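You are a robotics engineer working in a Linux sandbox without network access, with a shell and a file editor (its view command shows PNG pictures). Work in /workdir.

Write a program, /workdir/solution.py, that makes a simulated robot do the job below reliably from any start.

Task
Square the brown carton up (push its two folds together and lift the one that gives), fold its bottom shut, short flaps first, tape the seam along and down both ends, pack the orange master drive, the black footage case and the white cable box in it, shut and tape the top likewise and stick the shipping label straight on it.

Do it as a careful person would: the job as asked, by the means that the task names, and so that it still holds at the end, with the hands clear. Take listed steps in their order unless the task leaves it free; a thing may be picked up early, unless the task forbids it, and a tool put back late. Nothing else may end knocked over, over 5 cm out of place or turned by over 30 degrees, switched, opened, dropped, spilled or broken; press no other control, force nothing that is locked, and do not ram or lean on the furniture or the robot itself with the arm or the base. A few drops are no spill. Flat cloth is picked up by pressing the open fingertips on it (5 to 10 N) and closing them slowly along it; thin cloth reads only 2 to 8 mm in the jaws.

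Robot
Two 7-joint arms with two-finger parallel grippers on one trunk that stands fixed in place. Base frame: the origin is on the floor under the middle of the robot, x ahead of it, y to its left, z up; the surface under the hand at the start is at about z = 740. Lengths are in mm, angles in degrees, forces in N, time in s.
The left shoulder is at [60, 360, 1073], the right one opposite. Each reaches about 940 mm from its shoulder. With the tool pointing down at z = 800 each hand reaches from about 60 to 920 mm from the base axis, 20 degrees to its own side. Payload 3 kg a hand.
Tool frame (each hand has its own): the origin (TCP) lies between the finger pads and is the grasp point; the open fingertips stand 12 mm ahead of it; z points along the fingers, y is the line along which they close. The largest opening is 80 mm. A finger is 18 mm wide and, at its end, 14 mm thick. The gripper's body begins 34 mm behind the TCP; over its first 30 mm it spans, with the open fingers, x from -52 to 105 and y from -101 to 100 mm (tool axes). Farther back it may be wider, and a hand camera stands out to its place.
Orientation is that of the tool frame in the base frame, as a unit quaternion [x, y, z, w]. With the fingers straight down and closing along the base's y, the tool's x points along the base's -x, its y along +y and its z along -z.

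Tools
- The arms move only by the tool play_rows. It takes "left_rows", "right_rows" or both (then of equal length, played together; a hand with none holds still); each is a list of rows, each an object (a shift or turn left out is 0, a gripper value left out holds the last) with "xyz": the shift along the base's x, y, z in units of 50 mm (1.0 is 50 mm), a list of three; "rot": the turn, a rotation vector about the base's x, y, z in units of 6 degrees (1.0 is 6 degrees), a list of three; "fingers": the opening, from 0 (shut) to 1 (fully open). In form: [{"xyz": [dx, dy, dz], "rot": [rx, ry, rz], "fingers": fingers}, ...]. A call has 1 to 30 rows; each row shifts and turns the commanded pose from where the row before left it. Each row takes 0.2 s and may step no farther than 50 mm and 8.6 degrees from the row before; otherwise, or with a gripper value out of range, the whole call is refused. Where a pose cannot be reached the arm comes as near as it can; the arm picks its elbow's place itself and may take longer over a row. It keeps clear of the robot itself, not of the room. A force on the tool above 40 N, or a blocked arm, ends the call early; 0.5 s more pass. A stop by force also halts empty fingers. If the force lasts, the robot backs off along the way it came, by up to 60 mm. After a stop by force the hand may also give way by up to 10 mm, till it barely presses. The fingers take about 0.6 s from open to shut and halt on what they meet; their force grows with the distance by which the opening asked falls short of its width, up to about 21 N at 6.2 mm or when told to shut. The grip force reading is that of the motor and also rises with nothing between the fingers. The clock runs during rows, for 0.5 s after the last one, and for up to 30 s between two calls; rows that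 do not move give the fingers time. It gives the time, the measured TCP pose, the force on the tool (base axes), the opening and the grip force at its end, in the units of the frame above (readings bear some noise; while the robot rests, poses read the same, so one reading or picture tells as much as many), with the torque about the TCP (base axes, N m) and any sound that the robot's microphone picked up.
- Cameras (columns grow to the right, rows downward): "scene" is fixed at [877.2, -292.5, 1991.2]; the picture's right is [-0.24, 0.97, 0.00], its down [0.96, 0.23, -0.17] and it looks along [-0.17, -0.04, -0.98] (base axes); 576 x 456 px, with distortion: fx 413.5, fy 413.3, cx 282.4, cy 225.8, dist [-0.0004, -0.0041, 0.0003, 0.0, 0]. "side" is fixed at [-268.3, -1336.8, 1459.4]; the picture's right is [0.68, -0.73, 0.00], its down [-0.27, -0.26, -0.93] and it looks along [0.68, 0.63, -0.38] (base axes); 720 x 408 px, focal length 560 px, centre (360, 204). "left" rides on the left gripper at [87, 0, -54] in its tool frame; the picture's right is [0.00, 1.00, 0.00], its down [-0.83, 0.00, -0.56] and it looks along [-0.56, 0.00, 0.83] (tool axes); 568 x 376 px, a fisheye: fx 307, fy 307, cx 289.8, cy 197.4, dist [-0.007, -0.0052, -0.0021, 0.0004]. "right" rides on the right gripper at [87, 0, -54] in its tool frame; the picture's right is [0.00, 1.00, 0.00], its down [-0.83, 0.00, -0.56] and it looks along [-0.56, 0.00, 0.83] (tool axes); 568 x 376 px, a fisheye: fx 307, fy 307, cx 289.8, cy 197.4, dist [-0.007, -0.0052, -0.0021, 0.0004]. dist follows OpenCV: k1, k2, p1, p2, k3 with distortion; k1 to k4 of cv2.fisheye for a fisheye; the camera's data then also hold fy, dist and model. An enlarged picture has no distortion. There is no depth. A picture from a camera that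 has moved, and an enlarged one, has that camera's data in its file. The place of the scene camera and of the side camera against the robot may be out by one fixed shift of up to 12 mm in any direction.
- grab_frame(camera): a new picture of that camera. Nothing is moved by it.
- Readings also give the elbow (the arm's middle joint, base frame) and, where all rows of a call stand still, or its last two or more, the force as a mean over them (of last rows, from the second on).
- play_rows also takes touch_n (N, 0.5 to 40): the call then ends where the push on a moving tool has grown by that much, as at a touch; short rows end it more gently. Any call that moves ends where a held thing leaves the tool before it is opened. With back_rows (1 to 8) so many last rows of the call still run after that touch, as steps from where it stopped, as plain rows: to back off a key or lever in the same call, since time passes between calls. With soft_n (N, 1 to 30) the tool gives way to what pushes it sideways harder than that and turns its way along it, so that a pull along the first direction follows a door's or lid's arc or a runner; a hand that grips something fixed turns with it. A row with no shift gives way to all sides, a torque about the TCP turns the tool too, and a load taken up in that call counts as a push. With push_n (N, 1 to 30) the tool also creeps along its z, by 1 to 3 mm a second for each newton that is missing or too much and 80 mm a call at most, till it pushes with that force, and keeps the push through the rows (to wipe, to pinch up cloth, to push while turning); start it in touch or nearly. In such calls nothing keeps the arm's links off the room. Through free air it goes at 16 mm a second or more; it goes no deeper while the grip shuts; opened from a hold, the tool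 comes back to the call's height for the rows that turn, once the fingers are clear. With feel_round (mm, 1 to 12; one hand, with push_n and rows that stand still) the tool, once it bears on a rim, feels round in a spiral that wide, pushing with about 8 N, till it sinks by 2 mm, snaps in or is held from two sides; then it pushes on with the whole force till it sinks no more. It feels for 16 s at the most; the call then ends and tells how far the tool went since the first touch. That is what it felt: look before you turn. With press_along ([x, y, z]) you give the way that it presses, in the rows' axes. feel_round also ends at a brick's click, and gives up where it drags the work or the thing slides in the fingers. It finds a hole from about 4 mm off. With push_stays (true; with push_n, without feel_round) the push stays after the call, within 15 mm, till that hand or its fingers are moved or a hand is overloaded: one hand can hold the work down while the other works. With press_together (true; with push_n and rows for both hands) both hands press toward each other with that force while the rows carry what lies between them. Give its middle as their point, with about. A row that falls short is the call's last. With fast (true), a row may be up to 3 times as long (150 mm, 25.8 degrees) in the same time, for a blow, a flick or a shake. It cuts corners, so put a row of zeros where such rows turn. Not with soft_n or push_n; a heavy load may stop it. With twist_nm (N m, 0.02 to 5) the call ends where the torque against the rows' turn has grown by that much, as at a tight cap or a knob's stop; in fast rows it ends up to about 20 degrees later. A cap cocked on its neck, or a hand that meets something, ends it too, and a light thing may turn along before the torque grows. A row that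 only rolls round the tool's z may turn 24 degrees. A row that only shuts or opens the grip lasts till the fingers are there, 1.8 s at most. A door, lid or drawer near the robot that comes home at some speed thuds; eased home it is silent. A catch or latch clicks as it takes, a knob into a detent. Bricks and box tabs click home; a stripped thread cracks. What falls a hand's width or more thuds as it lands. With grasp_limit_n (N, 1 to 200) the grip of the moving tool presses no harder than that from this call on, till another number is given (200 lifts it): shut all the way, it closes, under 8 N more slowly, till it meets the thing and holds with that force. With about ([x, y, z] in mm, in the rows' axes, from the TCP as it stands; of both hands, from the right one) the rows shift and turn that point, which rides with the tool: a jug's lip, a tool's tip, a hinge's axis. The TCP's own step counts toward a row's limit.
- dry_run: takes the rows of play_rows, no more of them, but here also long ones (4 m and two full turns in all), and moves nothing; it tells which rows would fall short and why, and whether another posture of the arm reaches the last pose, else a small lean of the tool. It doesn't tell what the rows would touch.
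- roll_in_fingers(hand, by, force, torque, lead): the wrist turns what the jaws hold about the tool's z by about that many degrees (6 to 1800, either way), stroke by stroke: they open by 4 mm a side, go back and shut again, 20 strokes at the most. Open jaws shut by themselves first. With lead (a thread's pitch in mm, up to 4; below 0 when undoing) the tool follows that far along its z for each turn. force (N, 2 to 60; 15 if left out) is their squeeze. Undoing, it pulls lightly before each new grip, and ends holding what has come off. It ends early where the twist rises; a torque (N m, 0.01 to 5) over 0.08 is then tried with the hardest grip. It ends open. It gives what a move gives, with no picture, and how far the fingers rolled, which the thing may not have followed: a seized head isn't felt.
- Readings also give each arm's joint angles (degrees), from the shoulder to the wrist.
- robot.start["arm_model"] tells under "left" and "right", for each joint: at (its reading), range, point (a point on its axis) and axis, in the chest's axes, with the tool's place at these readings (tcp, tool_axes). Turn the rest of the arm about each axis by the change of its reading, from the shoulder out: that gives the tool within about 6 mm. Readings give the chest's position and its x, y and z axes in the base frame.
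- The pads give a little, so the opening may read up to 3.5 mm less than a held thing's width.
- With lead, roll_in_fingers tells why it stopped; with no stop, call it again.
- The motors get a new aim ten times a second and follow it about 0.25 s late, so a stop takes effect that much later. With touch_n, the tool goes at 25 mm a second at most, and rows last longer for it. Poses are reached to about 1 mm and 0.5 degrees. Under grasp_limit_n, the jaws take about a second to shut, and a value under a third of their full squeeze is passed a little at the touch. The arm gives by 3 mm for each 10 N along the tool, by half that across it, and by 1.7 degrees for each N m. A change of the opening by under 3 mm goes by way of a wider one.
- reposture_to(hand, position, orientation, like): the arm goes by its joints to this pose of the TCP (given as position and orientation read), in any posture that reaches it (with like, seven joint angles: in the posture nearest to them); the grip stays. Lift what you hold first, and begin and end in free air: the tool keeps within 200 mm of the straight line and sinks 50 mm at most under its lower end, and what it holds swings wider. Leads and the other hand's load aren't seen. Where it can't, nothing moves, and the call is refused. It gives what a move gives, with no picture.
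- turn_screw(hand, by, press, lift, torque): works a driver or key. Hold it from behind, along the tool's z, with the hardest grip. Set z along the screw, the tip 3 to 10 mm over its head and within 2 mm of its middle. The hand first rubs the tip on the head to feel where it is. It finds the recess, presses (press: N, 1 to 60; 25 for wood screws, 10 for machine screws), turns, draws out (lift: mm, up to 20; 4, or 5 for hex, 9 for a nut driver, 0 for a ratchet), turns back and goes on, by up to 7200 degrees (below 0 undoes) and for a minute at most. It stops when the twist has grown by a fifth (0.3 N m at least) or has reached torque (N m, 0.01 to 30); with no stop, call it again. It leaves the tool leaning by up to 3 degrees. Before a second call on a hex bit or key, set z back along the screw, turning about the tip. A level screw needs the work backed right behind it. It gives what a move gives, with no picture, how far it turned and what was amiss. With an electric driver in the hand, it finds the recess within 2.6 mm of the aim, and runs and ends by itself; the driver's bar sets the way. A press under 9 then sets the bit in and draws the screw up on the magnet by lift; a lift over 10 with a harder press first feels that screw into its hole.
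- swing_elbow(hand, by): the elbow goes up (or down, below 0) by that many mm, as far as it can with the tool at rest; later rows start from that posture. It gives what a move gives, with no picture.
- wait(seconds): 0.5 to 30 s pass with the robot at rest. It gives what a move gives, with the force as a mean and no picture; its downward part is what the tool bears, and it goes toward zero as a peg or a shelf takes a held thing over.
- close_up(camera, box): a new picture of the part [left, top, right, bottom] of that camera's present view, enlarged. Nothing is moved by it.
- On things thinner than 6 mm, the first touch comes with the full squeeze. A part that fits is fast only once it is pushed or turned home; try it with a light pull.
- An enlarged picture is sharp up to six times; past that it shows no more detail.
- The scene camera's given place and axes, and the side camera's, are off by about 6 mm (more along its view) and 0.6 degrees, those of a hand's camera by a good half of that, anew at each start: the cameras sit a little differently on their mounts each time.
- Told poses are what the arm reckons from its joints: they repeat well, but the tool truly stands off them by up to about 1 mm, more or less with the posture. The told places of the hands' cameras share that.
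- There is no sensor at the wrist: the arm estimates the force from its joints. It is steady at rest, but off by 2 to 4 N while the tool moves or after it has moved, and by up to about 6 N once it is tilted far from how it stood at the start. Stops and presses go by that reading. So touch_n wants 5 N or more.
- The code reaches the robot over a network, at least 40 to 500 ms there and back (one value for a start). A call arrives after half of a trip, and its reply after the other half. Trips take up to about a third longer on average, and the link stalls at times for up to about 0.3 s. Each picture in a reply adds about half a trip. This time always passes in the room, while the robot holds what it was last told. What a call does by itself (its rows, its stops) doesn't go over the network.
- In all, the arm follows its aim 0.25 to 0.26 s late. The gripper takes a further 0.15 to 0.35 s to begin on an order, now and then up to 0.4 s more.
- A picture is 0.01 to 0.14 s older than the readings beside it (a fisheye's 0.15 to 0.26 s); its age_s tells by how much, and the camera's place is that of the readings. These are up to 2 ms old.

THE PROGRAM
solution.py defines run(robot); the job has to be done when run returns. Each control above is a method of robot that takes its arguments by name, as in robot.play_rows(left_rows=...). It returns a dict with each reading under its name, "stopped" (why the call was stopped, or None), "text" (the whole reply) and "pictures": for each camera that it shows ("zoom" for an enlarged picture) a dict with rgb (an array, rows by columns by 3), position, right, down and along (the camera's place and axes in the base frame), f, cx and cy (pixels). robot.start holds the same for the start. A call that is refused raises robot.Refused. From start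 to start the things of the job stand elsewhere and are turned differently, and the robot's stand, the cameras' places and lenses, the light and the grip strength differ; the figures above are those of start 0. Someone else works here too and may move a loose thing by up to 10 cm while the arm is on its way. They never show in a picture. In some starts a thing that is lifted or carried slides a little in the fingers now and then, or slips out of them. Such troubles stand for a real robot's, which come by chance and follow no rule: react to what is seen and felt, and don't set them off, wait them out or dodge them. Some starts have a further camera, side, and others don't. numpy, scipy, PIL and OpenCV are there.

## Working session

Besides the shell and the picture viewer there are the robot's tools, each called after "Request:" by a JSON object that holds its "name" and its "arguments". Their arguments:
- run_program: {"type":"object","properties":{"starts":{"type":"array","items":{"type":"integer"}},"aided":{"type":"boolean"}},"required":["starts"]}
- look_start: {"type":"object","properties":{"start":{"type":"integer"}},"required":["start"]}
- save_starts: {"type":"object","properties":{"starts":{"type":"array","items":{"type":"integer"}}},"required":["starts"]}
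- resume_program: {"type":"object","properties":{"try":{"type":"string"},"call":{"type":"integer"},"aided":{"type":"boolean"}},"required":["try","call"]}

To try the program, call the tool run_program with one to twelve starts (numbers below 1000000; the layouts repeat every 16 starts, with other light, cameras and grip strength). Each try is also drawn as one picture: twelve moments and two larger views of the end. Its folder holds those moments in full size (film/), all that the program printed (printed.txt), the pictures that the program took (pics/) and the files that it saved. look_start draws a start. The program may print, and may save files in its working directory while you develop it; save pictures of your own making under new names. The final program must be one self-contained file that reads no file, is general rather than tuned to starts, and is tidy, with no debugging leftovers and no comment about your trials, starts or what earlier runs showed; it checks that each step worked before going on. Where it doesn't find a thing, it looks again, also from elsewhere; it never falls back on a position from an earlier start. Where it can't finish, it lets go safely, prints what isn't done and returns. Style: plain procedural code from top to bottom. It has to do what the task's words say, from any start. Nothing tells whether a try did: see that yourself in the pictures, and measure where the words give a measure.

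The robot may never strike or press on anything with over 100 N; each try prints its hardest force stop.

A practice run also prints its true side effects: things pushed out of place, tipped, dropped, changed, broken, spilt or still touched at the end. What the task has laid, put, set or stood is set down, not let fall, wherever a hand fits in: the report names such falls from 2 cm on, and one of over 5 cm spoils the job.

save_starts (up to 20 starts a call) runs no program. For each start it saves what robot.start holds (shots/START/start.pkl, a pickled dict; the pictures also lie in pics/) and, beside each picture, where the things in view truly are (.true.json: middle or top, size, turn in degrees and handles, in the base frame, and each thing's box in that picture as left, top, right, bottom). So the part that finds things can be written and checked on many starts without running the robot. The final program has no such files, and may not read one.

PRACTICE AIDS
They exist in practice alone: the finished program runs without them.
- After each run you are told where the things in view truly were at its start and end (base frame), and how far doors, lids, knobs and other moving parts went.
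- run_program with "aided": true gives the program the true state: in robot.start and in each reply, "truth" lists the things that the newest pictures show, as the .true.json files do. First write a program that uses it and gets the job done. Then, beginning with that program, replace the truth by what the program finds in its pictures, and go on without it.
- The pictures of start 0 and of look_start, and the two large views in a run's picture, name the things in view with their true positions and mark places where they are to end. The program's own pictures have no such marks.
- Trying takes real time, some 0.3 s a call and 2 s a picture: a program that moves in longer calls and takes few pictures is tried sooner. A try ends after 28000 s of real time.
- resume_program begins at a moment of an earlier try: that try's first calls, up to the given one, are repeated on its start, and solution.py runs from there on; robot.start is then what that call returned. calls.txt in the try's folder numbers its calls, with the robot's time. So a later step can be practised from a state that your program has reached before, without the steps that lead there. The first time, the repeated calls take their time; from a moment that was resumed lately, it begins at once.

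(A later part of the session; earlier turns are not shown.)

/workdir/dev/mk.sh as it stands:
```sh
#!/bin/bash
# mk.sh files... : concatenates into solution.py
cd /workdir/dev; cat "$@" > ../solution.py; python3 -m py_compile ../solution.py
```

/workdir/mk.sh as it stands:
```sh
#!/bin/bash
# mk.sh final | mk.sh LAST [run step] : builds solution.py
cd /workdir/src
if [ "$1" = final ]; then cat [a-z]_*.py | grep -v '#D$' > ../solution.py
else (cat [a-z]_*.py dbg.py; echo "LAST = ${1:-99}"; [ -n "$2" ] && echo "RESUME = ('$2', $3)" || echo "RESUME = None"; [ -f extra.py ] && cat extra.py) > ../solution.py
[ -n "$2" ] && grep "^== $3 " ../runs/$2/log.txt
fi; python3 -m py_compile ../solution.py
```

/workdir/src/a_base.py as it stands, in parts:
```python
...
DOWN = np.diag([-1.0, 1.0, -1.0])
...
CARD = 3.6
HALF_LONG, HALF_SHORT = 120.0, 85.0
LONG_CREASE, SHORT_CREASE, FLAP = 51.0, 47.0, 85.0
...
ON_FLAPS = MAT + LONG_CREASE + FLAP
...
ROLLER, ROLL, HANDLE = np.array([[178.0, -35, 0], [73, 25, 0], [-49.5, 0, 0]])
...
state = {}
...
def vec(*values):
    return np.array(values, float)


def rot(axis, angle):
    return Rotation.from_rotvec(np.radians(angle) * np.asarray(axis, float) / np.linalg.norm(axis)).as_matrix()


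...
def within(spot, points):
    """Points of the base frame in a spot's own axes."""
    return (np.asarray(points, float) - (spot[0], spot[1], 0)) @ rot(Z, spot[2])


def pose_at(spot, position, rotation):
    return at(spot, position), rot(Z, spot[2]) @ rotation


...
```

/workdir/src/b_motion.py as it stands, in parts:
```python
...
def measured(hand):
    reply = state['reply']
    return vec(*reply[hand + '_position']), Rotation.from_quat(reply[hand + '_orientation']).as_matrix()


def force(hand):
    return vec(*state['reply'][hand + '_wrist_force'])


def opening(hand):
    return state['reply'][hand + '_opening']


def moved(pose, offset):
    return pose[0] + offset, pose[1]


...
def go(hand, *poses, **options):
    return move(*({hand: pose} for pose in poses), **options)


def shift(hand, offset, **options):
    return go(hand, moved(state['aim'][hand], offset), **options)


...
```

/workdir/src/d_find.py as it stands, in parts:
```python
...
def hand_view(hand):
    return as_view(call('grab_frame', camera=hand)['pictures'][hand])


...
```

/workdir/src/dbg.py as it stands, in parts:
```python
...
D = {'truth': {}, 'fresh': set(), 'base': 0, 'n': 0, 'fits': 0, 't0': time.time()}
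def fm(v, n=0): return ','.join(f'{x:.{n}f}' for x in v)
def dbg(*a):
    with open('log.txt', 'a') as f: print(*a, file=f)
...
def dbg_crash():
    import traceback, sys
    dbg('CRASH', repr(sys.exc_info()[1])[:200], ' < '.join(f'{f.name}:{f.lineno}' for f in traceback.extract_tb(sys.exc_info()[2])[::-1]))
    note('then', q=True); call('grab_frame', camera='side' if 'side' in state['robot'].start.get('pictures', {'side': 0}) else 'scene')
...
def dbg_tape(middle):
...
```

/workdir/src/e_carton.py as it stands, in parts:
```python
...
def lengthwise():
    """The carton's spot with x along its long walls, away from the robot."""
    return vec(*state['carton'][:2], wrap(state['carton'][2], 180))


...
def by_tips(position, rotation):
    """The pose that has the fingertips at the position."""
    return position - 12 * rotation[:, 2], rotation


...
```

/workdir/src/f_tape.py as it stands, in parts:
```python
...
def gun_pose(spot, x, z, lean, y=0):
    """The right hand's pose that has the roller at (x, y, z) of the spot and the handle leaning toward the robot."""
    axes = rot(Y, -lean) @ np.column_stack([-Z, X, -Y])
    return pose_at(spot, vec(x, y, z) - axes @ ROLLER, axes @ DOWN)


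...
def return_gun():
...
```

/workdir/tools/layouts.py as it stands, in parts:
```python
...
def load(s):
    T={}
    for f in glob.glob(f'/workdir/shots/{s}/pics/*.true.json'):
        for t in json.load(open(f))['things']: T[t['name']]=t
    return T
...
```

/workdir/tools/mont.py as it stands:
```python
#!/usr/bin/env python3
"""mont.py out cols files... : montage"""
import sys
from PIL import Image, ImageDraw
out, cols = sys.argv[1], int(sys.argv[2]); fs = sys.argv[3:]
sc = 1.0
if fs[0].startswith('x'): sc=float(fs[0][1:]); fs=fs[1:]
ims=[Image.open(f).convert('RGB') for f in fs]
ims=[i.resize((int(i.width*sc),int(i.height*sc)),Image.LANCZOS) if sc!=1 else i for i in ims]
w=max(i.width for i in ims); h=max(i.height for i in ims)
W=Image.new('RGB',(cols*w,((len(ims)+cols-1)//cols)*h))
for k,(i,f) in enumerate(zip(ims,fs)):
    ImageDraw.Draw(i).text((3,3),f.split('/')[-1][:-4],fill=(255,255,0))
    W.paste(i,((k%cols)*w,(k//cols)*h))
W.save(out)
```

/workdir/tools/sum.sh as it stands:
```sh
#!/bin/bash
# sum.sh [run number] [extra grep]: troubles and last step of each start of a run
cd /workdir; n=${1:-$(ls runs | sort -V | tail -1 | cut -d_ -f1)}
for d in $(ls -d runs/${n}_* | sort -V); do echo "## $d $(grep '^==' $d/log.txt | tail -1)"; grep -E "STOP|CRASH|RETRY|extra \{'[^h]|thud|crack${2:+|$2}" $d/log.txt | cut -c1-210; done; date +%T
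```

Request:
{"name": "run_program", "arguments": {"starts": [0,1,4,5,9,10], "aided": true}}

```text
start 0: the program ran to its end; ended at 343 s after 139 calls; force stops 0; side effects: none; picture: runs/034_start0/film.png
truly, at the start (base frame, mm): brown carton middle [622.0, -117.0, 746.0], turned -90.0 degrees; orange master drive middle [541.0, 68.0, 755.0], turned -88.0 degrees; brown carton inside top [577.0, -117.0, 832.0], turned -90.0 degrees; black footage case middle [659.0, 233.0, 756.0], turned -94.0 degrees; white cable box middle [515.0, 262.0, 760.0], turned 152.0 degrees; shipping label middle [726.0, 109.0, 819.0], turned -90.0 degrees; brown carton back bottom flap middle [528.0, -287.0, 756.0], turned to 0.0 degrees (shut 90.0, open 0.0); brown carton back wall middle [622.0, -287.0, 756.0], turned to 178.0 degrees (shut 90.0, open 0.0); brown carton front bottom flap middle [528.0, -117.0, 746.0], turned to 0.0 degrees (shut 90.0, open 0.0); brown carton left bottom flap middle [532.0, -82.0, 753.0], turned to 0.0 degrees (shut 90.0, open 0.0); green packing mat middle [637.0, -202.0, 742.0], turned -90.0 degrees; brown carton left wall middle [622.0, -82.0, 753.0], turned to 2.0 degrees (shut 90.0, open 0.0); brown carton right bottom flap middle [532.0, -322.0, 749.0], turned to -0.0 degrees (shut 90.0, open 0.0); brown carton right wall middle [622.0, -322.0, 749.0], turned to 2.0 degrees (shut 90.0, open 0.0); brown carton back top flap middle [716.0, -286.0, 756.0], turned to 0.0 degrees (shut 90.0, open 0.0); label feeder middle [752.0, 109.0, 781.0], turned -90.0 degrees
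truly, at the end (base frame, mm): brown carton middle [595.0, -297.0, 880.0], turned 8.0 degrees; orange master drive middle [540.0, 73.0, 755.0], turned -84.0 degrees; black footage case middle [659.0, 233.0, 756.0], turned -94.0 degrees; white cable box middle [515.0, 262.0, 760.0], turned 152.0 degrees; shipping label middle [726.0, 109.0, 819.0], turned -90.0 degrees; brown carton right bottom flap middle [662.0, -199.0, 928.0], turned to 88.5 degrees (shut 90.0, open 0.0); brown carton right wall middle [705.0, -193.0, 880.0], turned to 88.6 degrees (shut 90.0, open 0.0); brown carton front bottom flap middle [590.0, -263.0, 957.0], turned to 53.1 degrees (shut 90.0, open 0.0); brown carton back bottom flap middle [579.0, -159.0, 957.0], turned to 53.3 degrees (shut 90.0, open 0.0); brown carton right top flap middle [705.0, -194.0, 791.0], turned to 0.0 degrees (shut 90.0, open 0.0); brown carton back wall middle [574.0, -125.0, 880.0], turned to 91.4 degrees (shut 90.0, open 0.0); brown carton left bottom flap middle [507.0, -223.0, 928.0], turned to 88.5 degrees (shut 90.0, open 0.0); brown carton front top flap middle [595.0, -297.0, 787.0], turned to 0.8 degrees (shut 90.0, open 0.0); green packing mat middle [637.0, -202.0, 742.0], turned -90.0 degrees; brown carton back top flap middle [574.0, -126.0, 787.0], turned to 1.7 degrees (shut 90.0, open 0.0); brown carton left wall middle [464.0, -228.0, 880.0], turned to 88.6 degrees (shut 90.0, open 0.0)
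truly, parts that move: brown carton back bottom flap turns from 90 (shut) to 0 (open) degrees: 0 at the start, 0 to 90.3 on the way, 53.3 at the end; brown carton back wall turns from 90 (shut) to 0 (open) degrees: 178 at the start, 48 to 178 on the way, 91.4 at the end; brown carton front bottom flap turns from 90 (shut) to 0 (open) degrees: 0 at the start, -0.2 to 90.2 on the way, 53.1 at the end; brown carton left bottom flap turns from 90 (shut) to 0 (open) degrees: 0 at the start, 0 to 155.4 on the way, 88.5 at the end; brown carton left wall turns from 90 (shut) to 0 (open) degrees: 2 at the start, 2 to 132 on the way, 88.6 at the end; brown carton right bottom flap turns from 90 (shut) to 0 (open) degrees: -0 at the start, -0 to 157.5 on the way, 88.5 at the end; brown carton right wall turns from 90 (shut) to 0 (open) degrees: 2 at the start, 2 to 132 on the way, 88.6 at the end; brown carton back top flap turns from 90 (shut) to 0 (open) degrees: 0 at the start, 0 to 1.7 on the way, 1.7 at the end

start 1: the program ran to its end; ended at 452 s after 193 calls; force stops 0; side effects: none; picture: runs/034_start1/film.png
truly, at the start (base frame, mm): brown carton middle [495.0, -250.0, 746.0], turned -14.0 degrees; orange master drive middle [476.0, -9.0, 755.0], turned -83.0 degrees; brown carton inside top [485.0, -293.0, 832.0], turned -14.0 degrees; black footage case middle [528.0, 154.0, 756.0], turned -98.0 degrees; white cable box middle [438.0, 287.0, 756.0], turned 83.0 degrees; shipping label middle [585.0, 40.0, 819.0], turned -90.0 degrees; label feeder middle [611.0, 40.0, 781.0], turned -90.0 degrees; brown carton back bottom flap middle [638.0, -382.0, 756.0], turned to 0.0 degrees (shut 90.0, open 0.0); brown carton right bottom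 flap middle [673.0, -386.0, 749.0], turned to -0.0 degrees (shut 90.0, open 0.0); brown carton back wall middle [660.0, -291.0, 756.0], turned to 178.0 degrees (shut 90.0, open 0.0); brown carton front bottom flap middle [473.0, -341.0, 746.0], turned to 0.0 degrees (shut 90.0, open 0.0); brown carton left bottom flap middle [440.0, -329.0, 753.0], turned to 0.0 degrees (shut 90.0, open 0.0); green packing mat middle [495.0, -270.0, 742.0], turned -90.0 degrees; brown carton left wall middle [461.0, -242.0, 753.0], turned to 2.0 degrees (shut 90.0, open 0.0); brown carton back top flap middle [683.0, -200.0, 756.0], turned to 0.0 degrees (shut 90.0, open 0.0); red tape gun middle [504.0, -616.0, 773.0], turned 10.0 degrees
truly, at the end (base frame, mm): brown carton middle [573.0, -350.0, 880.0], turned 8.0 degrees; orange master drive middle [444.0, 46.0, 755.0], turned -83.0 degrees; black footage case middle [528.0, 154.0, 756.0], turned -98.0 degrees; white cable box middle [438.0, 287.0, 756.0], turned 83.0 degrees; shipping label middle [585.0, 40.0, 819.0], turned -90.0 degrees; brown carton right bottom flap middle [640.0, -251.0, 928.0], turned to 88.7 degrees (shut 90.0, open 0.0); brown carton right wall middle [683.0, -246.0, 880.0], turned to 88.4 degrees (shut 90.0, open 0.0); brown carton front bottom flap middle [568.0, -315.0, 957.0], turned to 53.0 degrees (shut 90.0, open 0.0); brown carton back bottom flap middle [557.0, -211.0, 957.0], turned to 53.3 degrees (shut 90.0, open 0.0); brown carton right top flap middle [683.0, -246.0, 791.0], turned to 0.0 degrees (shut 90.0, open 0.0); brown carton back wall middle [552.0, -177.0, 880.0], turned to 91.6 degrees (shut 90.0, open 0.0); brown carton left bottom flap middle [485.0, -276.0, 928.0], turned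 to 88.6 degrees (shut 90.0, open 0.0); brown carton front top flap middle [573.0, -349.0, 787.0], turned to 1.0 degrees (shut 90.0, open 0.0); brown carton back top flap middle [553.0, -178.0, 787.0], turned to 1.6 degrees (shut 90.0, open 0.0); brown carton left wall middle [442.0, -281.0, 880.0], turned to 88.4 degrees (shut 90.0, open 0.0); orange crew t-shirt middle [977.0, -435.0, 781.0], its own corners (two of the hem, then the upper outer ends) [[933.0, -571.0, 742.0], [959.0, -435.0, 741.0], [1054.0, -521.0, 743.0], [898.0, -505.0, 741.0]], the middle of its top edge [986.0, -295.0, 749.0], 13% lying open
truly, parts that move: brown carton back bottom flap turns from 90 (shut) to 0 (open) degrees: 0 at the start, 0 to 90.3 on the way, 53.3 at the end; brown carton right bottom flap turns from 90 (shut) to 0 (open) degrees: -0 at the start, -0.1 to 154.6 on the way, 88.7 at the end; brown carton back wall turns from 90 (shut) to 0 (open) degrees: 178 at the start, 47.9 to 178 on the way, 91.6 at the end; brown carton front bottom flap turns from 90 (shut) to 0 (open) degrees: 0 at the start, -0.2 to 90 on the way, 53 at the end; brown carton left bottom flap turns from 90 (shut) to 0 (open) degrees: 0 at the start, 0 to 157.6 on the way, 88.6 at the end; brown carton left wall turns from 90 (shut) to 0 (open) degrees: 2 at the start, 2 to 132.1 on the way, 88.4 at the end; brown carton back top flap turns from 90 (shut) to 0 (open) degrees: 0 at the start, 0 to 1.6 on the way, 1.6 at the end; brown carton left top flap turns from 90 (shut) to 0 (open) degrees: 0 at the start, 0 to 0.3 on the way, 0.2 at the end

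start 4: the program ran to its end; ended at 586 s after 228 calls; force stops 0; side effects: none; picture: runs/034_start4/film.png
truly, at the start (base frame, mm): brown carton middle [656.0, -181.0, 746.0], turned -90.0 degrees; orange master drive middle [583.0, 24.0, 755.0], turned 96.0 degrees; brown carton inside top [611.0, -181.0, 832.0], turned -90.0 degrees; black footage case middle [567.0, 122.0, 756.0], turned -46.0 degrees; white cable box middle [644.0, 313.0, 758.0], turned 171.0 degrees; shipping label middle [785.0, 90.0, 819.0], turned -90.0 degrees; brown carton front bottom flap middle [562.0, -181.0, 746.0], turned to 0.0 degrees (shut 90.0, open 0.0); brown carton back bottom flap middle [562.0, -351.0, 756.0], turned to 0.0 degrees (shut 90.0, open 0.0); brown carton left bottom flap middle [566.0, -146.0, 753.0], turned to 0.0 degrees (shut 90.0, open 0.0); brown carton right bottom flap middle [565.0, -386.0, 749.0], turned to -0.0 degrees (shut 90.0, open 0.0); brown carton back wall middle [655.0, -351.0, 756.0], turned to 178.0 degrees (shut 90.0, open 0.0); brown carton left wall middle [656.0, -146.0, 753.0], turned to 2.0 degrees (shut 90.0, open 0.0); brown carton right wall middle [655.0, -386.0, 749.0], turned to 2.0 degrees (shut 90.0, open 0.0); green packing mat middle [695.0, -220.0, 742.0], turned -90.0 degrees; label feeder middle [811.0, 90.0, 781.0], turned -90.0 degrees; brown carton left top flap middle [746.0, -146.0, 753.0], turned to 0.0 degrees (shut 90.0, open 0.0)
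truly, at the end (base frame, mm): brown carton middle [668.0, -187.0, 796.0], turned -148.0 degrees; orange master drive middle [626.0, -126.0, 759.0], turned 32.0 degrees; brown carton inside top [622.0, -114.0, 752.0], turned -148.0 degrees; black footage case middle [567.0, 122.0, 756.0], turned -46.0 degrees; white cable box middle [644.0, 314.0, 758.0], turned 171.0 degrees; shipping label middle [785.0, 90.0, 819.0], turned -90.0 degrees; brown carton back top flap middle [571.0, -44.0, 890.0], turned to 0.5 degrees (shut 90.0, open 0.0); brown carton back wall middle [571.0, -43.0, 797.0], turned to 92.2 degrees (shut 90.0, open 0.0); brown carton back bottom flap middle [594.0, -80.0, 746.0], turned to 89.9 degrees (shut 90.0, open 0.0); brown carton left top flap middle [723.0, -51.0, 886.0], turned to 0.0 degrees (shut 90.0, open 0.0); brown carton left wall middle [723.0, -51.0, 796.0], turned to 87.8 degrees (shut 90.0, open 0.0); brown carton left bottom flap middle [687.0, -75.0, 750.0], turned to 89.9 degrees (shut 90.0, open 0.0); label feeder middle [811.0, 90.0, 781.0], turned -90.0 degrees; brown carton right bottom flap middle [552.0, -156.0, 750.0], turned to 89.9 degrees (shut 90.0, open 0.0); brown carton front bottom flap middle [645.0, -151.0, 746.0], turned to 90.1 degrees (shut 90.0, open 0.0); brown carton right top flap middle [516.0, -180.0, 886.0], turned to 0.1 degrees (shut 90.0, open 0.0)
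truly, parts that move: brown carton front bottom flap turns from 90 (shut) to 0 (open) degrees: 0 at the start, -0.2 to 90.3 on the way, 90.1 at the end; brown carton back bottom flap turns from 90 (shut) to 0 (open) degrees: 0 at the start, 0 to 90.3 on the way, 89.9 at the end; brown carton left bottom flap turns from 90 (shut) to 0 (open) degrees: 0 at the start, 0 to 156.6 on the way, 89.9 at the end; brown carton right bottom flap turns from 90 (shut) to 0 (open) degrees: -0 at the start, -0 to 157.5 on the way, 89.9 at the end; brown carton back wall turns from 90 (shut) to 0 (open) degrees: 178 at the start, 47.8 to 178 on the way, 92.2 at the end; brown carton left wall turns from 90 (shut) to 0 (open) degrees: 2 at the start, 2 to 132.2 on the way, 87.8 at the end; brown carton right wall turns from 90 (shut) to 0 (open) degrees: 2 at the start, 2 to 132.2 on the way, 87.8 at the end; brown carton left top flap turns from 90 (shut) to 0 (open) degrees: 0 at the start, 0 to 0 on the way, 0 at the end

start 5: the program ran to its end; ended at 846 s after 361 calls; force stops 0; side effects: none; picture: runs/034_start5/film.png
truly, at the start (base frame, mm): brown carton middle [530.0, -135.0, 746.0], turned -90.0 degrees; orange master drive middle [577.0, 264.0, 755.0], turned 50.0 degrees; brown carton inside top [485.0, -135.0, 832.0], turned -90.0 degrees; black footage case middle [445.0, 135.0, 756.0], turned -93.0 degrees; white cable box middle [432.0, 239.0, 760.0], turned -86.0 degrees; shipping label middle [635.0, 90.0, 819.0], turned -90.0 degrees; label feeder middle [661.0, 90.0, 781.0], turned -90.0 degrees; brown carton back bottom flap middle [436.0, -305.0, 756.0], turned to 0.0 degrees (shut 90.0, open 0.0); brown carton back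 wall middle [530.0, -305.0, 756.0], turned to 178.0 degrees (shut 90.0, open 0.0); green packing mat middle [545.0, -220.0, 742.0], turned -90.0 degrees; brown carton front bottom flap middle [436.0, -135.0, 746.0], turned to 0.0 degrees (shut 90.0, open 0.0); brown carton right bottom flap middle [440.0, -340.0, 749.0], turned to -0.0 degrees (shut 90.0, open 0.0); brown carton left bottom flap middle [440.0, -100.0, 753.0], turned to 0.0 degrees (shut 90.0, open 0.0); brown carton right wall middle [530.0, -340.0, 749.0], turned to 2.0 degrees (shut 90.0, open 0.0); brown carton left wall middle [530.0, -100.0, 753.0], turned to 2.0 degrees (shut 90.0, open 0.0); brown carton back top flap middle [624.0, -305.0, 756.0], turned to 0.0 degrees (shut 90.0, open 0.0)
truly, at the end (base frame, mm): brown carton middle [611.0, -317.0, 796.0], turned -167.0 degrees; orange master drive middle [592.0, -245.0, 758.0], turned 14.0 degrees; brown carton inside top [591.0, -232.0, 752.0], turned -167.0 degrees; black footage case middle [593.0, -245.0, 781.0], turned -166.0 degrees; white cable box middle [594.0, -245.0, 809.0], turned -167.0 degrees; shipping label middle [565.0, -193.0, 849.0], turned -75.0 degrees
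truly, parts that move: brown carton back bottom flap turns from 90 (shut) to 0 (open) degrees: 0 at the start, 0 to 90.3 on the way, 90 at the end; brown carton back wall turns from 90 (shut) to 0 (open) degrees: 178 at the start, 46.5 to 178 on the way, 90.2 at the end; brown carton front bottom flap turns from 90 (shut) to 0 (open) degrees: 0 at the start, -0.2 to 90.3 on the way, 90 at the end; brown carton right bottom flap turns from 90 (shut) to 0 (open) degrees: -0 at the start, -0 to 159 on the way, 89.7 at the end; brown carton left bottom flap turns from 90 (shut) to 0 (open) degrees: 0 at the start, 0 to 155.4 on the way, 89.7 at the end; brown carton right wall turns from 90 (shut) to 0 (open) degrees: 2 at the start, 2 to 133.5 on the way, 89.8 at the end; brown carton left wall turns from 90 (shut) to 0 (open) degrees: 2 at the start, 2 to 127.8 on the way, 89.8 at the end; brown carton back top flap turns from 90 (shut) to 0 (open) degrees: 0 at the start, 0 to 90.3 on the way, 90.2 at the end

start 9: the program ran to its end; ended at 336 s after 151 calls; force stops 1, the hardest at 43 N; side effects: parcel back bottom is still touched; parcel front bottom is still touched; picture: runs/034_start9/film.png
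truly, at the start (base frame, mm): brown carton middle [610.0, -265.0, 746.0], turned -51.0 degrees; orange master drive middle [420.0, -108.0, 755.0], turned 125.0 degrees; brown carton inside top [575.0, -293.0, 832.0], turned -51.0 degrees; black footage case middle [624.0, 120.0, 756.0], turned 117.0 degrees; white cable box middle [403.0, 155.0, 760.0], turned -160.0 degrees; shipping label middle [635.0, -10.0, 819.0], turned -90.0 degrees; brown carton front bottom flap middle [537.0, -325.0, 746.0], turned to 0.0 degrees (shut 90.0, open 0.0); brown carton left bottom flap middle [518.0, -295.0, 753.0], turned to 0.0 degrees (shut 90.0, open 0.0); green packing mat middle [545.0, -320.0, 742.0], turned -90.0 degrees; label feeder middle [661.0, -10.0, 781.0], turned -90.0 degrees; brown carton back bottom flap middle [645.0, -456.0, 756.0], turned to 0.0 degrees (shut 90.0, open 0.0); brown carton left wall middle [588.0, -238.0, 753.0], turned to 2.0 degrees (shut 90.0, open 0.0); brown carton back wall middle [718.0, -397.0, 756.0], turned to 178.0 degrees (shut 90.0, open 0.0); brown carton right bottom flap middle [670.0, -481.0, 749.0], turned to -0.0 degrees (shut 90.0, open 0.0); brown carton right wall middle [740.0, -424.0, 749.0], turned to 2.0 degrees (shut 90.0, open 0.0); brown carton left top flap middle [657.0, -181.0, 753.0], turned to 0.0 degrees (shut 90.0, open 0.0)
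truly, at the end (base frame, mm): brown carton middle [606.0, -383.0, 880.0], turned 6.0 degrees; orange master drive middle [428.0, -63.0, 755.0], turned 125.0 degrees; brown carton inside top [598.0, -297.0, 925.0], turned 6.0 degrees; black footage case middle [624.0, 120.0, 756.0], turned 117.0 degrees; white cable box middle [403.0, 155.0, 760.0], turned -160.0 degrees; shipping label middle [635.0, -10.0, 819.0], turned -90.0 degrees; brown carton front bottom flap middle [605.0, -365.0, 970.0], turned to 24.4 degrees (shut 90.0, open 0.0); brown carton back bottom flap middle [592.0, -232.0, 968.0], turned to 31.0 degrees (shut 90.0, open 0.0); brown carton back wall middle [590.0, -210.0, 880.0], turned to 90.4 degrees (shut 90.0, open 0.0); brown carton right bottom flap middle [676.0, -289.0, 930.0], turned to 85.8 degrees (shut 90.0, open 0.0); brown carton left bottom flap middle [520.0, -305.0, 931.0], turned to 84.8 degrees (shut 90.0, open 0.0); brown carton right wall middle [719.0, -284.0, 880.0], turned to 89.6 degrees (shut 90.0, open 0.0); brown carton left wall middle [477.0, -309.0, 880.0], turned to 89.6 degrees (shut 90.0, open 0.0); brown carton back top flap middle [590.0, -210.0, 787.0], turned to -0.4 degrees (shut 90.0, open 0.0); brown carton front top flap middle [606.0, -383.0, 787.0], turned to 0.8 degrees (shut 90.0, open 0.0); brown carton right top flap middle [719.0, -285.0, 791.0], turned to 0.0 degrees (shut 90.0, open 0.0)
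truly, parts that move: brown carton front bottom flap turns from 90 (shut) to 0 (open) degrees: 0 at the start, -0.4 to 24.6 on the way, 24.4 at the end; brown carton left bottom flap turns from 90 (shut) to 0 (open) degrees: 0 at the start, 0 to 155.2 on the way, 84.8 at the end; brown carton back bottom flap turns from 90 (shut) to 0 (open) degrees: 0 at the start, 0 to 31 on the way, 31 at the end; brown carton left wall turns from 90 (shut) to 0 (open) degrees: 2 at the start, 2 to 132.4 on the way, 89.6 at the end; brown carton back wall turns from 90 (shut) to 0 (open) degrees: 178 at the start, 47.6 to 178 on the way, 90.4 at the end; brown carton right bottom flap turns from 90 (shut) to 0 (open) degrees: -0 at the start, -0 to 158.2 on the way, 85.8 at the end; brown carton right wall turns from 90 (shut) to 0 (open) degrees: 2 at the start, 2 to 132.4 on the way, 89.6 at the end; brown carton left top flap turns from 90 (shut) to 0 (open) degrees: 0 at the start, 0 to 0.3 on the way, 0.2 at the end

start 10: the program ran to its end; ended at 524 s after 228 calls; force stops 0; side effects: none; picture: runs/034_start10/film.png
truly, at the start (base frame, mm): brown carton middle [573.0, -72.0, 746.0], turned -90.0 degrees; orange master drive middle [647.0, 309.0, 755.0], turned -77.0 degrees; brown carton inside top [529.0, -71.0, 832.0], turned -90.0 degrees; black footage case middle [522.0, 105.0, 756.0], turned -113.0 degrees; white cable box middle [448.0, 305.0, 760.0], turned -24.0 degrees; shipping label middle [679.0, 153.0, 819.0], turned -90.0 degrees; brown carton back wall middle [572.0, -242.0, 756.0], turned to 178.0 degrees (shut 90.0, open 0.0); label feeder middle [705.0, 152.0, 781.0], turned -90.0 degrees; brown carton back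 bottom flap middle [478.0, -241.0, 756.0], turned to 0.0 degrees (shut 90.0, open 0.0); brown carton right wall middle [572.0, -277.0, 749.0], turned to 2.0 degrees (shut 90.0, open 0.0); green packing mat middle [588.0, -157.0, 742.0], turned -90.0 degrees; brown carton back top flap middle [666.0, -242.0, 756.0], turned to 0.0 degrees (shut 90.0, open 0.0); brown carton right bottom flap middle [482.0, -276.0, 749.0], turned to -0.0 degrees (shut 90.0, open 0.0); brown carton right top flap middle [662.0, -277.0, 749.0], turned to -0.0 degrees (shut 90.0, open 0.0); brown carton left wall middle [573.0, -37.0, 753.0], turned to 2.0 degrees (shut 90.0, open 0.0); brown carton front bottom flap middle [479.0, -71.0, 746.0], turned to 0.0 degrees (shut 90.0, open 0.0)
truly, at the end (base frame, mm): brown carton middle [622.0, -236.0, 796.0], turned -148.0 degrees; orange master drive middle [583.0, -173.0, 759.0], turned -148.0 degrees; brown carton inside top [575.0, -162.0, 752.0], turned -148.0 degrees; black footage case middle [523.0, 125.0, 756.0], turned -114.0 degrees; white cable box middle [448.0, 305.0, 760.0], turned -24.0 degrees; shipping label middle [679.0, 153.0, 819.0], turned -90.0 degrees; label feeder middle [705.0, 152.0, 781.0], turned -90.0 degrees; brown carton back top flap middle [528.0, -90.0, 890.0], turned to 0.4 degrees (shut 90.0, open 0.0); brown carton back wall middle [528.0, -90.0, 796.0], turned to 90.6 degrees (shut 90.0, open 0.0); brown carton left top flap middle [678.0, -97.0, 886.0], turned to 0.0 degrees (shut 90.0, open 0.0); brown carton back bottom flap middle [551.0, -126.0, 746.0], turned to 90.0 degrees (shut 90.0, open 0.0); brown carton left wall middle [678.0, -97.0, 796.0], turned to 89.4 degrees (shut 90.0, open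 0.0); brown carton left bottom flap middle [641.0, -121.0, 750.0], turned to 89.9 degrees (shut 90.0, open 0.0); green packing mat middle [588.0, -157.0, 742.0], turned -90.0 degrees; brown carton right bottom flap middle [508.0, -204.0, 750.0], turned to 89.9 degrees (shut 90.0, open 0.0); brown carton front bottom flap middle [599.0, -199.0, 746.0], turned to 90.2 degrees (shut 90.0, open 0.0)
truly, parts that move: brown carton back wall turns from 90 (shut) to 0 (open) degrees: 178 at the start, 47.7 to 178 on the way, 90.6 at the end; brown carton back bottom flap turns from 90 (shut) to 0 (open) degrees: 0 at the start, 0 to 90.3 on the way, 90 at the end; brown carton right wall turns from 90 (shut) to 0 (open) degrees: 2 at the start, 2 to 132.3 on the way, 89.4 at the end; brown carton back top flap turns from 90 (shut) to 0 (open) degrees: 0 at the start, 0 to 1.5 on the way, 0.4 at the end; brown carton right bottom flap turns from 90 (shut) to 0 (open) degrees: -0 at the start, -0 to 155.2 on the way, 89.9 at the end; brown carton right top flap turns from 90 (shut) to 0 (open) degrees: -0 at the start, -0 to 0.3 on the way, 0.3 at the end; brown carton left wall turns from 90 (shut) to 0 (open) degrees: 2 at the start, 2 to 132.3 on the way, 89.4 at the end; brown carton front bottom flap turns from 90 (shut) to 0 (open) degrees: 0 at the start, -0.3 to 90.3 on the way, 90.2 at the end
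```

```bash
cd /workdir && tools/sum.sh
```

```text
## runs/034_start0 == 4 tape the bottom [call 95] t=230.9 real=347
CRASH Unfinished('the tape did not run') require:106 < tape_seam:928 < tape_bottom:932 < run:1207
## runs/034_start1 == 4 tape the bottom [call 149] t=338.2 real=487
CRASH Unfinished('the tape did not run') require:106 < tape_seam:928 < tape_bottom:932 < run:1207
## runs/034_start4 == 7 pack the black footage case [call 218] t=564.7 real=1026
CRASH Unfinished('the black footage case was moved meanwhile') require:106 < check_item:961 < carry_item:974 < pack_item:1079 < pack_case:1090 < run:1207
## runs/034_start5 == 11 stick the label on [call 307] t=740.1 real=1419
## runs/034_start9 == 3 fold the bottom shut [call 121] t=262.8 real=411
   [150] STOP stopped in row 5 (left hand): the force on the tool passed its limit at 43 N (the readings are from after the stop); the
CRASH Unfinished('stopped in row 5 (left hand): the force on the tool passed its limit at 43 N (the readings are from after the stop); the commanded pose is now the measured one') require:106 < move:156 < fold_
## runs/034_start10 == 7 pack the black footage case [call 219] t=506.9 real=943
CRASH Unfinished('the black footage case was moved meanwhile') require:106 < check_item:961 < carry_item:974 < pack_item:1079 < pack_case:1090 < run:1207
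17:06:13
```

```bash
cd /workdir && cp -r src src_034
for s in 0 1 4; do echo "#$s"; sed -n '/^== 4/,/^== 5/p' runs/034_start$s/log.txt | grep -v "^==\|bared\|CRASH\|then" | sed 's/ [lrbf][btw][0-9]*//g; s/ q[-0-9,]*//g' | cut -c1-150; done; echo '#9'; tail -12 runs/034_start9/log.txt | cut -c1-170; sed -n '/^== 11/,$p' runs/034_start5/log.txt | cut -c1-200;  tools/mont.py pics/m.png 4 x0.7 runs/034_start{4,5,10}/tape*.jpg
```

```text
#0
[99] carton 595.9,-222.9,13.5,-0.3 c0.24 yaw 14.0 
[105] held |l 522,-242,949 d-0,-1,7 F1,1,10 o59 
[109] gun |r 609,-572,768 F-2,1,1 o22 
[112] far |l 522,-241,948 d-0,-1,7 F2,1,7 o59 |r 772,-179,1054 F-2,-2,-0 o22 
[113] pressed |l 522,-242,948 d-1,-1,7 F1,2,7 o59 |r 748,-184,1056 d-1,2,0 e1.5 F2,-1,-1 o23 
[114] corner |l 521,-242,948 d-1,-1,7 F-1,2,8 o59 |r 730,-188,1123 d-0,2,1 e1.6 F4,-1,6 o24 
[115] mid |l 521,-242,948 d-1,-1,7 F-0,1,8 o59 |r 607,-218,1125 d-2,1,0 F-3,-2,3 o27 
[117] side |l 577,-148,948 d-1,0,5 F-1,4,6 o60 |r 608,-219,1126 d-2,1,1 F-0,-4,5 o27 
[119] near |l 577,-149,948 d-1,-0,5 F-0,1,4 o60 |r 358,-279,1074 d-3,0,-1 F-1,-2,1 o23 
[120] down |l 577,-148,948 d-1,0,5 F0,2,5 o60 |r 338,-283,994 d-4,1,-0 e1.6 F-4,-3,9 o32 
[121] cut |l 578,-148,948 d-0,0,5 F1,1,5 o60 |r 393,-272,1043 d-3,-1,2 e2.6 F-4,-2,12 o36 
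rips 0 False
#1
[153] carton 567.1,-270.4,10.1,1.8 c0.25 yaw 10.0 
[159] held |l 493,-284,948 d1,-0,7 F-2,-2,13 o58 
[163] gun |r 469,-641,768 F0,-0,0 o22 
[166] far |l 493,-284,948 d1,-0,6 F-1,-1,10 o59 |r 747,-237,1057 F-4,2,-4 o22 
[167] pressed |l 493,-284,948 d1,-0,6 F-2,-1,9 o59 |r 723,-241,1058 d0,2,2 e1.5 F2,3,-3 o22 
[168] corner |l 493,-284,948 d0,-0,6 F-1,-1,10 o59 |r 703,-244,1124 d-0,2,2 F-2,2,2 o22 
[169] mid |l 493,-284,948 d1,-0,6 F-2,-2,9 o59 |r 579,-265,1127 d-2,3,2 F-3,2,0 o22 
[171] side |l 555,-195,948 d1,0,4 F-2,1,7 o60 |r 579,-265,1128 d-1,3,3 F-2,1,4 o22 
[173] near |l 554,-195,948 d1,0,4 F-1,-3,7 o60 |r 330,-310,1076 d0,2,1 F-3,2,-2 o22 
[174] down |l 555,-195,948 d1,0,4 F-1,-0,9 o60 |r 309,-314,996 d-0,2,1 e1.8 F-4,2,6 o31 
[175] cut |l 555,-195,948 d1,0,4 F-2,-1,10 o60 |r 365,-304,1044 d0,2,4 e2.9 F-6,1,11 o35 
rips 0 False
#4
[98] carton 611.3,-241.1,12.1,2.2 c0.26 yaw 12.0 
[104] held |l 537,-258,948 d0,-1,7 F0,-2,13 o59 
[108] gun |r 672,-591,769 F1,-0,3 o22 
[111] far |l 537,-258,948 d0,-1,6 F2,-1,11 o59 |r 790,-204,1056 F-5,-2,-3 o22 
[112] pressed |l 537,-258,948 d-0,-1,6 F1,-1,10 o59 |r 766,-209,1056 e1.8 F2,0,-2 o22 
[113] corner |l 537,-258,947 d-0,-1,6 F2,-1,10 o60 |r 746,-212,1123 F-3,-2,6 o22 rip3
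[114] mid |l 537,-258,947 d-0,-1,6 F1,1,11 o60 |r 624,-238,1126 F-3,-2,6 o22 rip6
[116] side |l 595,-167,948 d0,-0,4 F0,-1,8 o60 |r 624,-238,1126 F-4,-2,5 o22 rip6
[118] near |l 595,-167,948 d0,-1,4 F2,-1,8 o60 |r 376,-292,1073 F-4,-1,2 o22 rip12
[119] down |l 595,-167,948 d0,-1,4 F3,-1,9 o60 |r 356,-297,995 e3.8 F-5,-1,10 o30 rip13
[120] cut |l 595,-167,948 d0,-0,4 F3,-0,8 o60 |r 412,-285,1044 d1,-1,3 e5.3 F-8,-5,16 o35 rip15
   [122] extra {'heard': 'rip, snap'}
rips 17 True
#9
== 3 fold the bottom shut [call 121] t=262.8 real=411
[125] carton 595.2,-294.9,-83.1,0.6 c0.31 yaw -83.0 
[130] bent |l 608,-174,901 d-1,-2,-0 F2,-3,-1 o20 |r 638,-407,900 d-0,3,-1 F-1,4,0 o20 lb155 rb158 rw90 
[137] carton 594.8,-293.4,-82.9,1.0 c0.30 yaw -83.0 
[140] pinched |r 508,-304,996 F-1,1,2 o3 lb83 rb86 rw89 
[141] slid |r 606,-381,997 F-1,0,1 o3 lb83 rb86 rw88 
[146] carton 597.4,-296.7,6.6,1.9 c0.30 yaw 7.0 
[148] long |l 583,-175,1003 F1,2,-1 q8,37,42,96,-6,32,-40 |r 611,-418,1003 F-1,1,0 q-26,12,12,115,28,68,-124 lb83 rb86 rw88 
[149] 20 |l 588,-221,1003 F-1,9,-2 |r 607,-373,1004 d1,-2,-0 F2,-9,0 bb25 fb18 lb83 rb86 rw90 
   [150] STOP stopped in row 5 (left hand): the force on the tool passed its limit at 43 N (the readings are from after the stop); the
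CRASH Unfinished('stopped in row 5 (left hand): the force on the tool passed its limit at 43 N (the readings are from after the stop); the commanded pose is now the measu
[150] then |l 592,-232,1000 F0,6,0 q17,45,38,82,-10,38,-37 |r 608,-370,1001 F1,-3,-0 q-22,9,14,119,29,63,-120 bb31 fb25 lb85 rb86 rw90 
== 11 stick the label on [call 307] t=740.1 real=1419
[311] carton 596.7,-238.6,12.3,-0.3 c0.30 yaw -168.0 or:-3,-14,758/1 bl:-3,-13,781/1 wh:-2,-13,809/1 
[317] under |l 590,91,825 F-2,2,-0 o24 q16,28,11,123,-122,26,49 bb90 bt90 lb90 lt90 rb90 rt90 
[320] pinched |l 592,91,842 d3,-0,6 e1.3 F2,3,11 bb90 bt90 lb90 lt90 rb90 rt90 
   label {'centre': [640.0, 90.0, 832.0], 'yaw': -90.0, 'tilt': 0, 'foot_top_z': [819.0, 845.0]} in carton [112.5 311.8 832. ] -12.3
[323] peeled |l 462,91,947 F-2,2,-2 q23,-3,18,151,-117,38,57 bb90 bt90 ft90 lt90 rb90 rt90 rw90 
in hand [55.  -3.6 -4.7] 0.35919416029707224
   label {'centre': [501.0, 90.0, 913.0], 'yaw': -90.0, 'tilt': 43, 'foot_top_z': [877.0, 950.0]} in carton [-23.3 341.5 913. ] -12.3
[330] laid |l 531,-210,875 d3,0,3 F1,5,3 q37,49,29,84,-73,65,22 bb90 bt90 fb90 ft90 lt90 rb90 rt90 rw90 
   label {'centre': [577.0, -198.0, 865.0], 'yaw': -74.0, 'tilt': 3, 'foot_top_z': [849.0, 881.0]} in carton [-10.5  43.9 865. ] 3.7
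[333] tacked |l 529,-210,874 d0,0,2 e1.1 F-2,6,2 |r 619,-217,871 d3,-3,11 e3.9 F4,-3,26 bb90 bt90 ft90 lb90 lt90 rt90 rw90 
   label {'centre': [575.0, -200.0, 863.0], 'yaw': -76.0, 'tilt': 1, 'foot_top_z': [848.0, 878.0]} in carton [-12.9  42.3 863. ] 1.7
[336] released |l 509,-215,893 F-2,2,-1 o9 |r 617,-216,864 d1,-2,4 F3,-1,11 bb90 bt90 fb90 ft90 lb90 lt90 rt90 rw90 
   label {'centre': [566.0, -196.0, 849.0], 'yaw': -75.0, 'tilt': 0, 'foot_top_z': [848.0, 849.0]} in carton [-20.9  48.2 849. ] 2.7
[342] dab |r 616,-191,862 d-1,-1,3 F-3,-1,10 o30 bb90 bt90 fb90 ft90 lb90 lt90 rt90 
[344] dab |r 601,-193,862 d-1,0,4 F-3,-0,10 o30 bb90 bt90 fb90 ft90 lb90 lt90 rt90 
[346] dab |r 587,-197,862 d-1,-0,3 F-2,-1,10 o30 bb90 bt90 fb90 ft90 lb90 lt90 rt90 
[348] dab |r 572,-200,862 d-0,0,3 F-3,-2,10 o30 bb90 bt90 fb90 ft90 lt90 rb90 rt90 rw90 
[350] dab |r 558,-203,862 d-0,0,3 F-3,-1,10 o30 bb90 bt90 fb90 ft90 lt90 rb90 rt90 rw90 
[352] dab |r 544,-206,862 d-0,0,3 F-2,-1,11 o30 bb90 bt90 fb90 ft90 lt90 rb90 rt90 rw90 
[354] dab |r 529,-208,862 d0,1,4 F-3,-2,11 o30 bb90 bt90 fb90 ft90 lt90 rb90 rt90 rw90 
   label {'centre': [565.0, -193.0, 849.0], 'yaw': -75.0, 'tilt': 0, 'foot_top_z': [848.0, 849.0]} in carton [-21.2  51.3 849. ] 2.7
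```

View /workdir/pics/m.png

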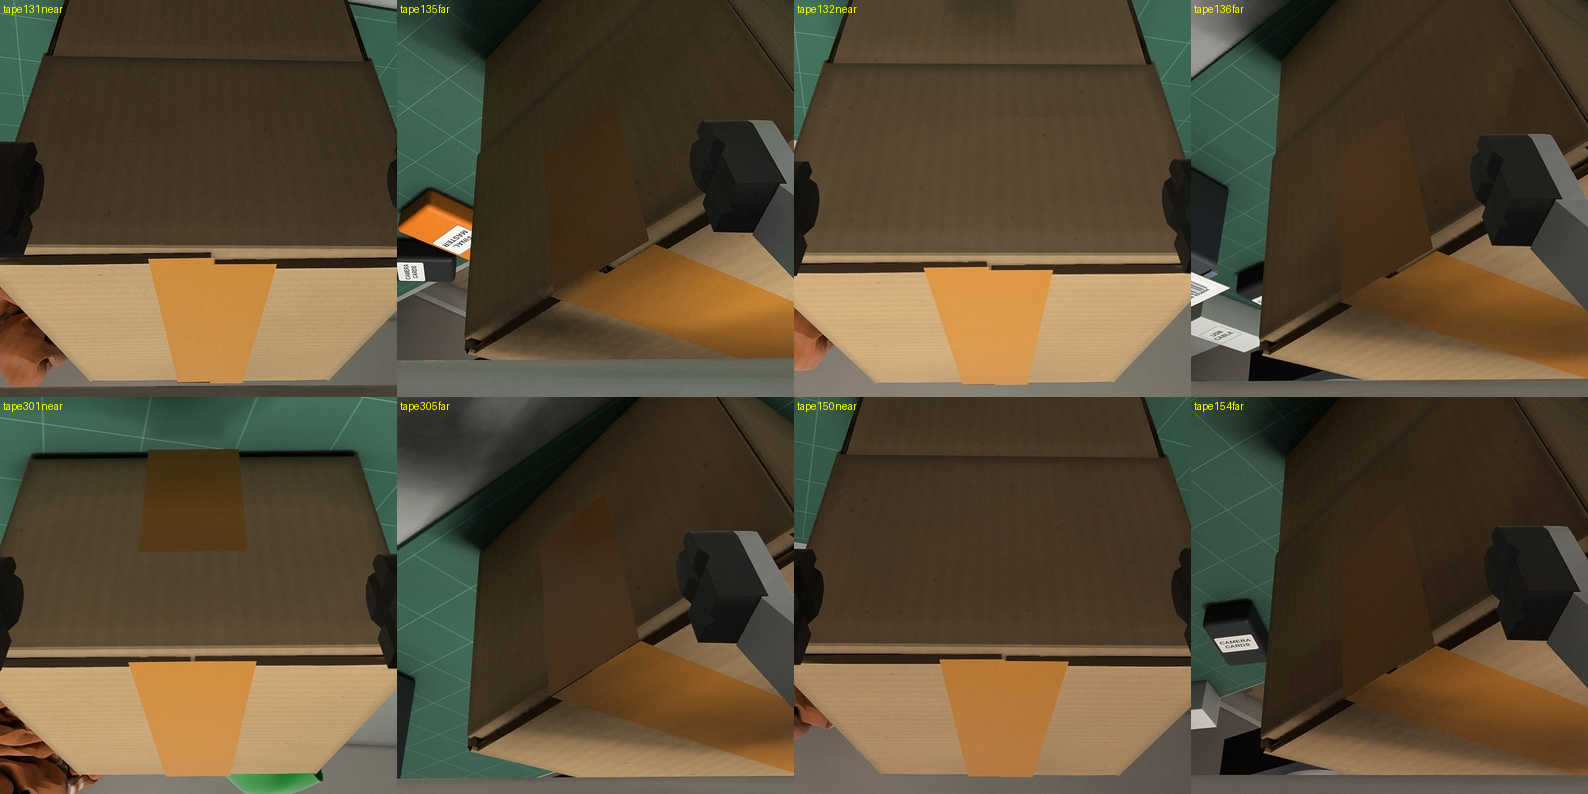

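```bash
cd /workdir
cat > src/extra.py <<'E'
def run(robot):
    saved, n = pickle.load(open('/workdir/runs/034_start1/state4.pkl', 'rb')); state.update(saved, robot=robot, reply=robot.start, heard=''); D['n'] = 166
    state['carton'] = pickle.load(open('/workdir/runs/034_start1/carton153.pkl', 'rb'))[1][:3]
    middle = ON_FLAPS; spot, top, end = lengthwise(), middle + LONG_CREASE + CARD / 2, HALF_LONG + CARD
    on_both = pose_at(spot, *by_tips(vec(-70, 0, top + 4.5), rot(Y, -30) @ DOWN))
    on_one = pose_at(spot, *by_tips(vec(0, 70, top + 4.9), rot(X, -33) @ rot(Z, -90) @ DOWN))
    state['aim'] = {'left': moved(on_both, -6 * Z), 'right': gun_pose(spot, end + 24, top - 55, 0)}; state['held']['right'] = 1
    def roller(x, z, lean, step=3):
        state['heard'] = ''
        go('right', gun_pose(spot, x, top + z, lean), step=step, turn=3); r = state['reply']
        p, R = measured('right'); g = within(spot, p + R @ DOWN.T @ ROLLER) - top * Z
        dbg(f"[{D['n']}] {x - np.sign(x) * end * (abs(x) > 100):.0f},{z},{lean} rol {g[0] - x:.1f},{g[2] - z:.1f} F{fm(force('right') @ rot(Z, spot[2]))} T{(vec(*r['right_wrist_torque']) @ rot(Z, spot[2]))[1]:.2f} o{opening('right'):.1f} g{r['right_grasp_force']:.0f} L{fm(force('left'))}", state['heard'])
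    try:
        for d in (20, 12, 8, 4, 0, -3, -6, -9): roller(end + d, -55, 0, 2)
        for z in (-45, -35, -25, -15, -5): roller(end - 9, z, 0)
        for st in ((end - 2, 6, 0), (end - 6, 10, 0), (end - 20, 9, 0), (80, 9, 0), (50, 9, 5), (10, 9, 10)): roller(*st)
        go('left', moved(on_both, 40 * Z), moved(on_both, rot(Z, spot[2]) @ (-20, 90, 50)), moved(on_one, 25 * Z), step=25)
        go('left', moved(on_one, -5 * Z), step=3)
        for st in ((-50, 11, 30), (8 - end, 11, 55), (-end, 11, 58), (-end - 6, 8, 60), (-end - 10, 2, 60), (-end - 10, -5, 60), (-end - 6, -7, 60), (-end - 2, -8, 60), (-end + 2, -9, 60), (-end + 2, -25, 60), (-end + 2, -40, 60), (-end + 2, -56, 60), (-end - 2, -56, 50), (-end - 5, -56, 42), (-end - 8, -56, 35), (-end - 25, -56, 35), (-end - 50, -56, 35)):
            roller(*st)
            if st[1] in (2, -9, -40): hand_view('left')
        go('right', gun_pose(spot, -end - 55, top + 40, 28), gun_pose(spot, -100, top + 30, 0, -220), step=30, turn=6)
        shift('left', vec(0, 40, 100)); return_gun(); dbg_tape(middle)
    except Exception: dbg_crash()
E
./mk.sh 11
```

```text
(no output)
```

Request:
{"name": "resume_program", "arguments": {"try": "034_start1", "call": 166}}

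```text
start 1: the program ran to its end; ended at 498 s after 59 calls; force stops 0; side effects: none; picture: runs/035_start1/film.png
truly, at the start (base frame, mm): brown carton middle [495.0, -250.0, 746.0], turned -14.0 degrees; orange master drive middle [476.0, -9.0, 755.0], turned -83.0 degrees; brown carton inside top [485.0, -293.0, 832.0], turned -14.0 degrees; black footage case middle [528.0, 154.0, 756.0], turned -98.0 degrees; white cable box middle [438.0, 287.0, 756.0], turned 83.0 degrees; shipping label middle [585.0, 40.0, 819.0], turned -90.0 degrees; label feeder middle [611.0, 40.0, 781.0], turned -90.0 degrees; brown carton back bottom flap middle [638.0, -382.0, 756.0], turned to 0.0 degrees (shut 90.0, open 0.0); brown carton right bottom flap middle [673.0, -386.0, 749.0], turned to -0.0 degrees (shut 90.0, open 0.0); brown carton back wall middle [660.0, -291.0, 756.0], turned to 178.0 degrees (shut 90.0, open 0.0); brown carton front bottom flap middle [473.0, -341.0, 746.0], turned to 0.0 degrees (shut 90.0, open 0.0); brown carton left bottom flap middle [440.0, -329.0, 753.0], turned to 0.0 degrees (shut 90.0, open 0.0); green packing mat middle [495.0, -270.0, 742.0], turned -90.0 degrees; brown carton left wall middle [461.0, -242.0, 753.0], turned to 2.0 degrees (shut 90.0, open 0.0); brown carton back top flap middle [683.0, -200.0, 756.0], turned to 0.0 degrees (shut 90.0, open 0.0); red tape gun middle [504.0, -616.0, 773.0], turned 10.0 degrees
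truly, at the end (base frame, mm): brown carton middle [560.0, -339.0, 880.0], turned 3.0 degrees; orange master drive middle [444.0, 46.0, 755.0], turned -83.0 degrees; brown carton inside top [555.0, -252.0, 925.0], turned 3.0 degrees; black footage case middle [528.0, 154.0, 756.0], turned -98.0 degrees; white cable box middle [438.0, 287.0, 756.0], turned 83.0 degrees; shipping label middle [585.0, 40.0, 819.0], turned -90.0 degrees; brown carton right bottom flap middle [634.0, -247.0, 929.0], turned to 87.8 degrees (shut 90.0, open 0.0); brown carton right wall middle [677.0, -245.0, 880.0], turned to 89.6 degrees (shut 90.0, open 0.0); brown carton front bottom flap middle [558.0, -308.0, 961.0], turned to 45.7 degrees (shut 90.0, open 0.0); brown carton back bottom flap middle [553.0, -200.0, 957.0], turned to 53.3 degrees (shut 90.0, open 0.0); brown carton right top flap middle [677.0, -245.0, 791.0], turned to 0.0 degrees (shut 90.0, open 0.0); brown carton back wall middle [551.0, -165.0, 880.0], turned to 90.4 degrees (shut 90.0, open 0.0); brown carton left bottom flap middle [477.0, -257.0, 929.0], turned to 87.3 degrees (shut 90.0, open 0.0); brown carton front top flap middle [560.0, -338.0, 787.0], turned to 0.7 degrees (shut 90.0, open 0.0); brown carton back top flap middle [551.0, -167.0, 787.0], turned to 1.8 degrees (shut 90.0, open 0.0); brown carton left wall middle [434.0, -259.0, 880.0], turned to 89.6 degrees (shut 90.0, open 0.0)
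truly, parts that move: brown carton back bottom flap turns from 90 (shut) to 0 (open) degrees: 0 at the start, 0 to 90.3 on the way, 53.3 at the end; brown carton right bottom flap turns from 90 (shut) to 0 (open) degrees: -0 at the start, -0.1 to 155.8 on the way, 87.8 at the end; brown carton back wall turns from 90 (shut) to 0 (open) degrees: 178 at the start, 47.7 to 178 on the way, 90.4 at the end; brown carton front bottom flap turns from 90 (shut) to 0 (open) degrees: 0 at the start, -0.3 to 90.1 on the way, 45.7 at the end; brown carton left bottom flap turns from 90 (shut) to 0 (open) degrees: 0 at the start, 0 to 154.7 on the way, 87.3 at the end; brown carton left wall turns from 90 (shut) to 0 (open) degrees: 2 at the start, 2 to 132.3 on the way, 89.6 at the end; brown carton back top flap turns from 90 (shut) to 0 (open) degrees: 0 at the start, 0 to 1.8 on the way, 1.8 at the end; brown carton left top flap turns from 90 (shut) to 0 (open) degrees: 0 at the start, 0 to 0.3 on the way, 0.2 at the end
```

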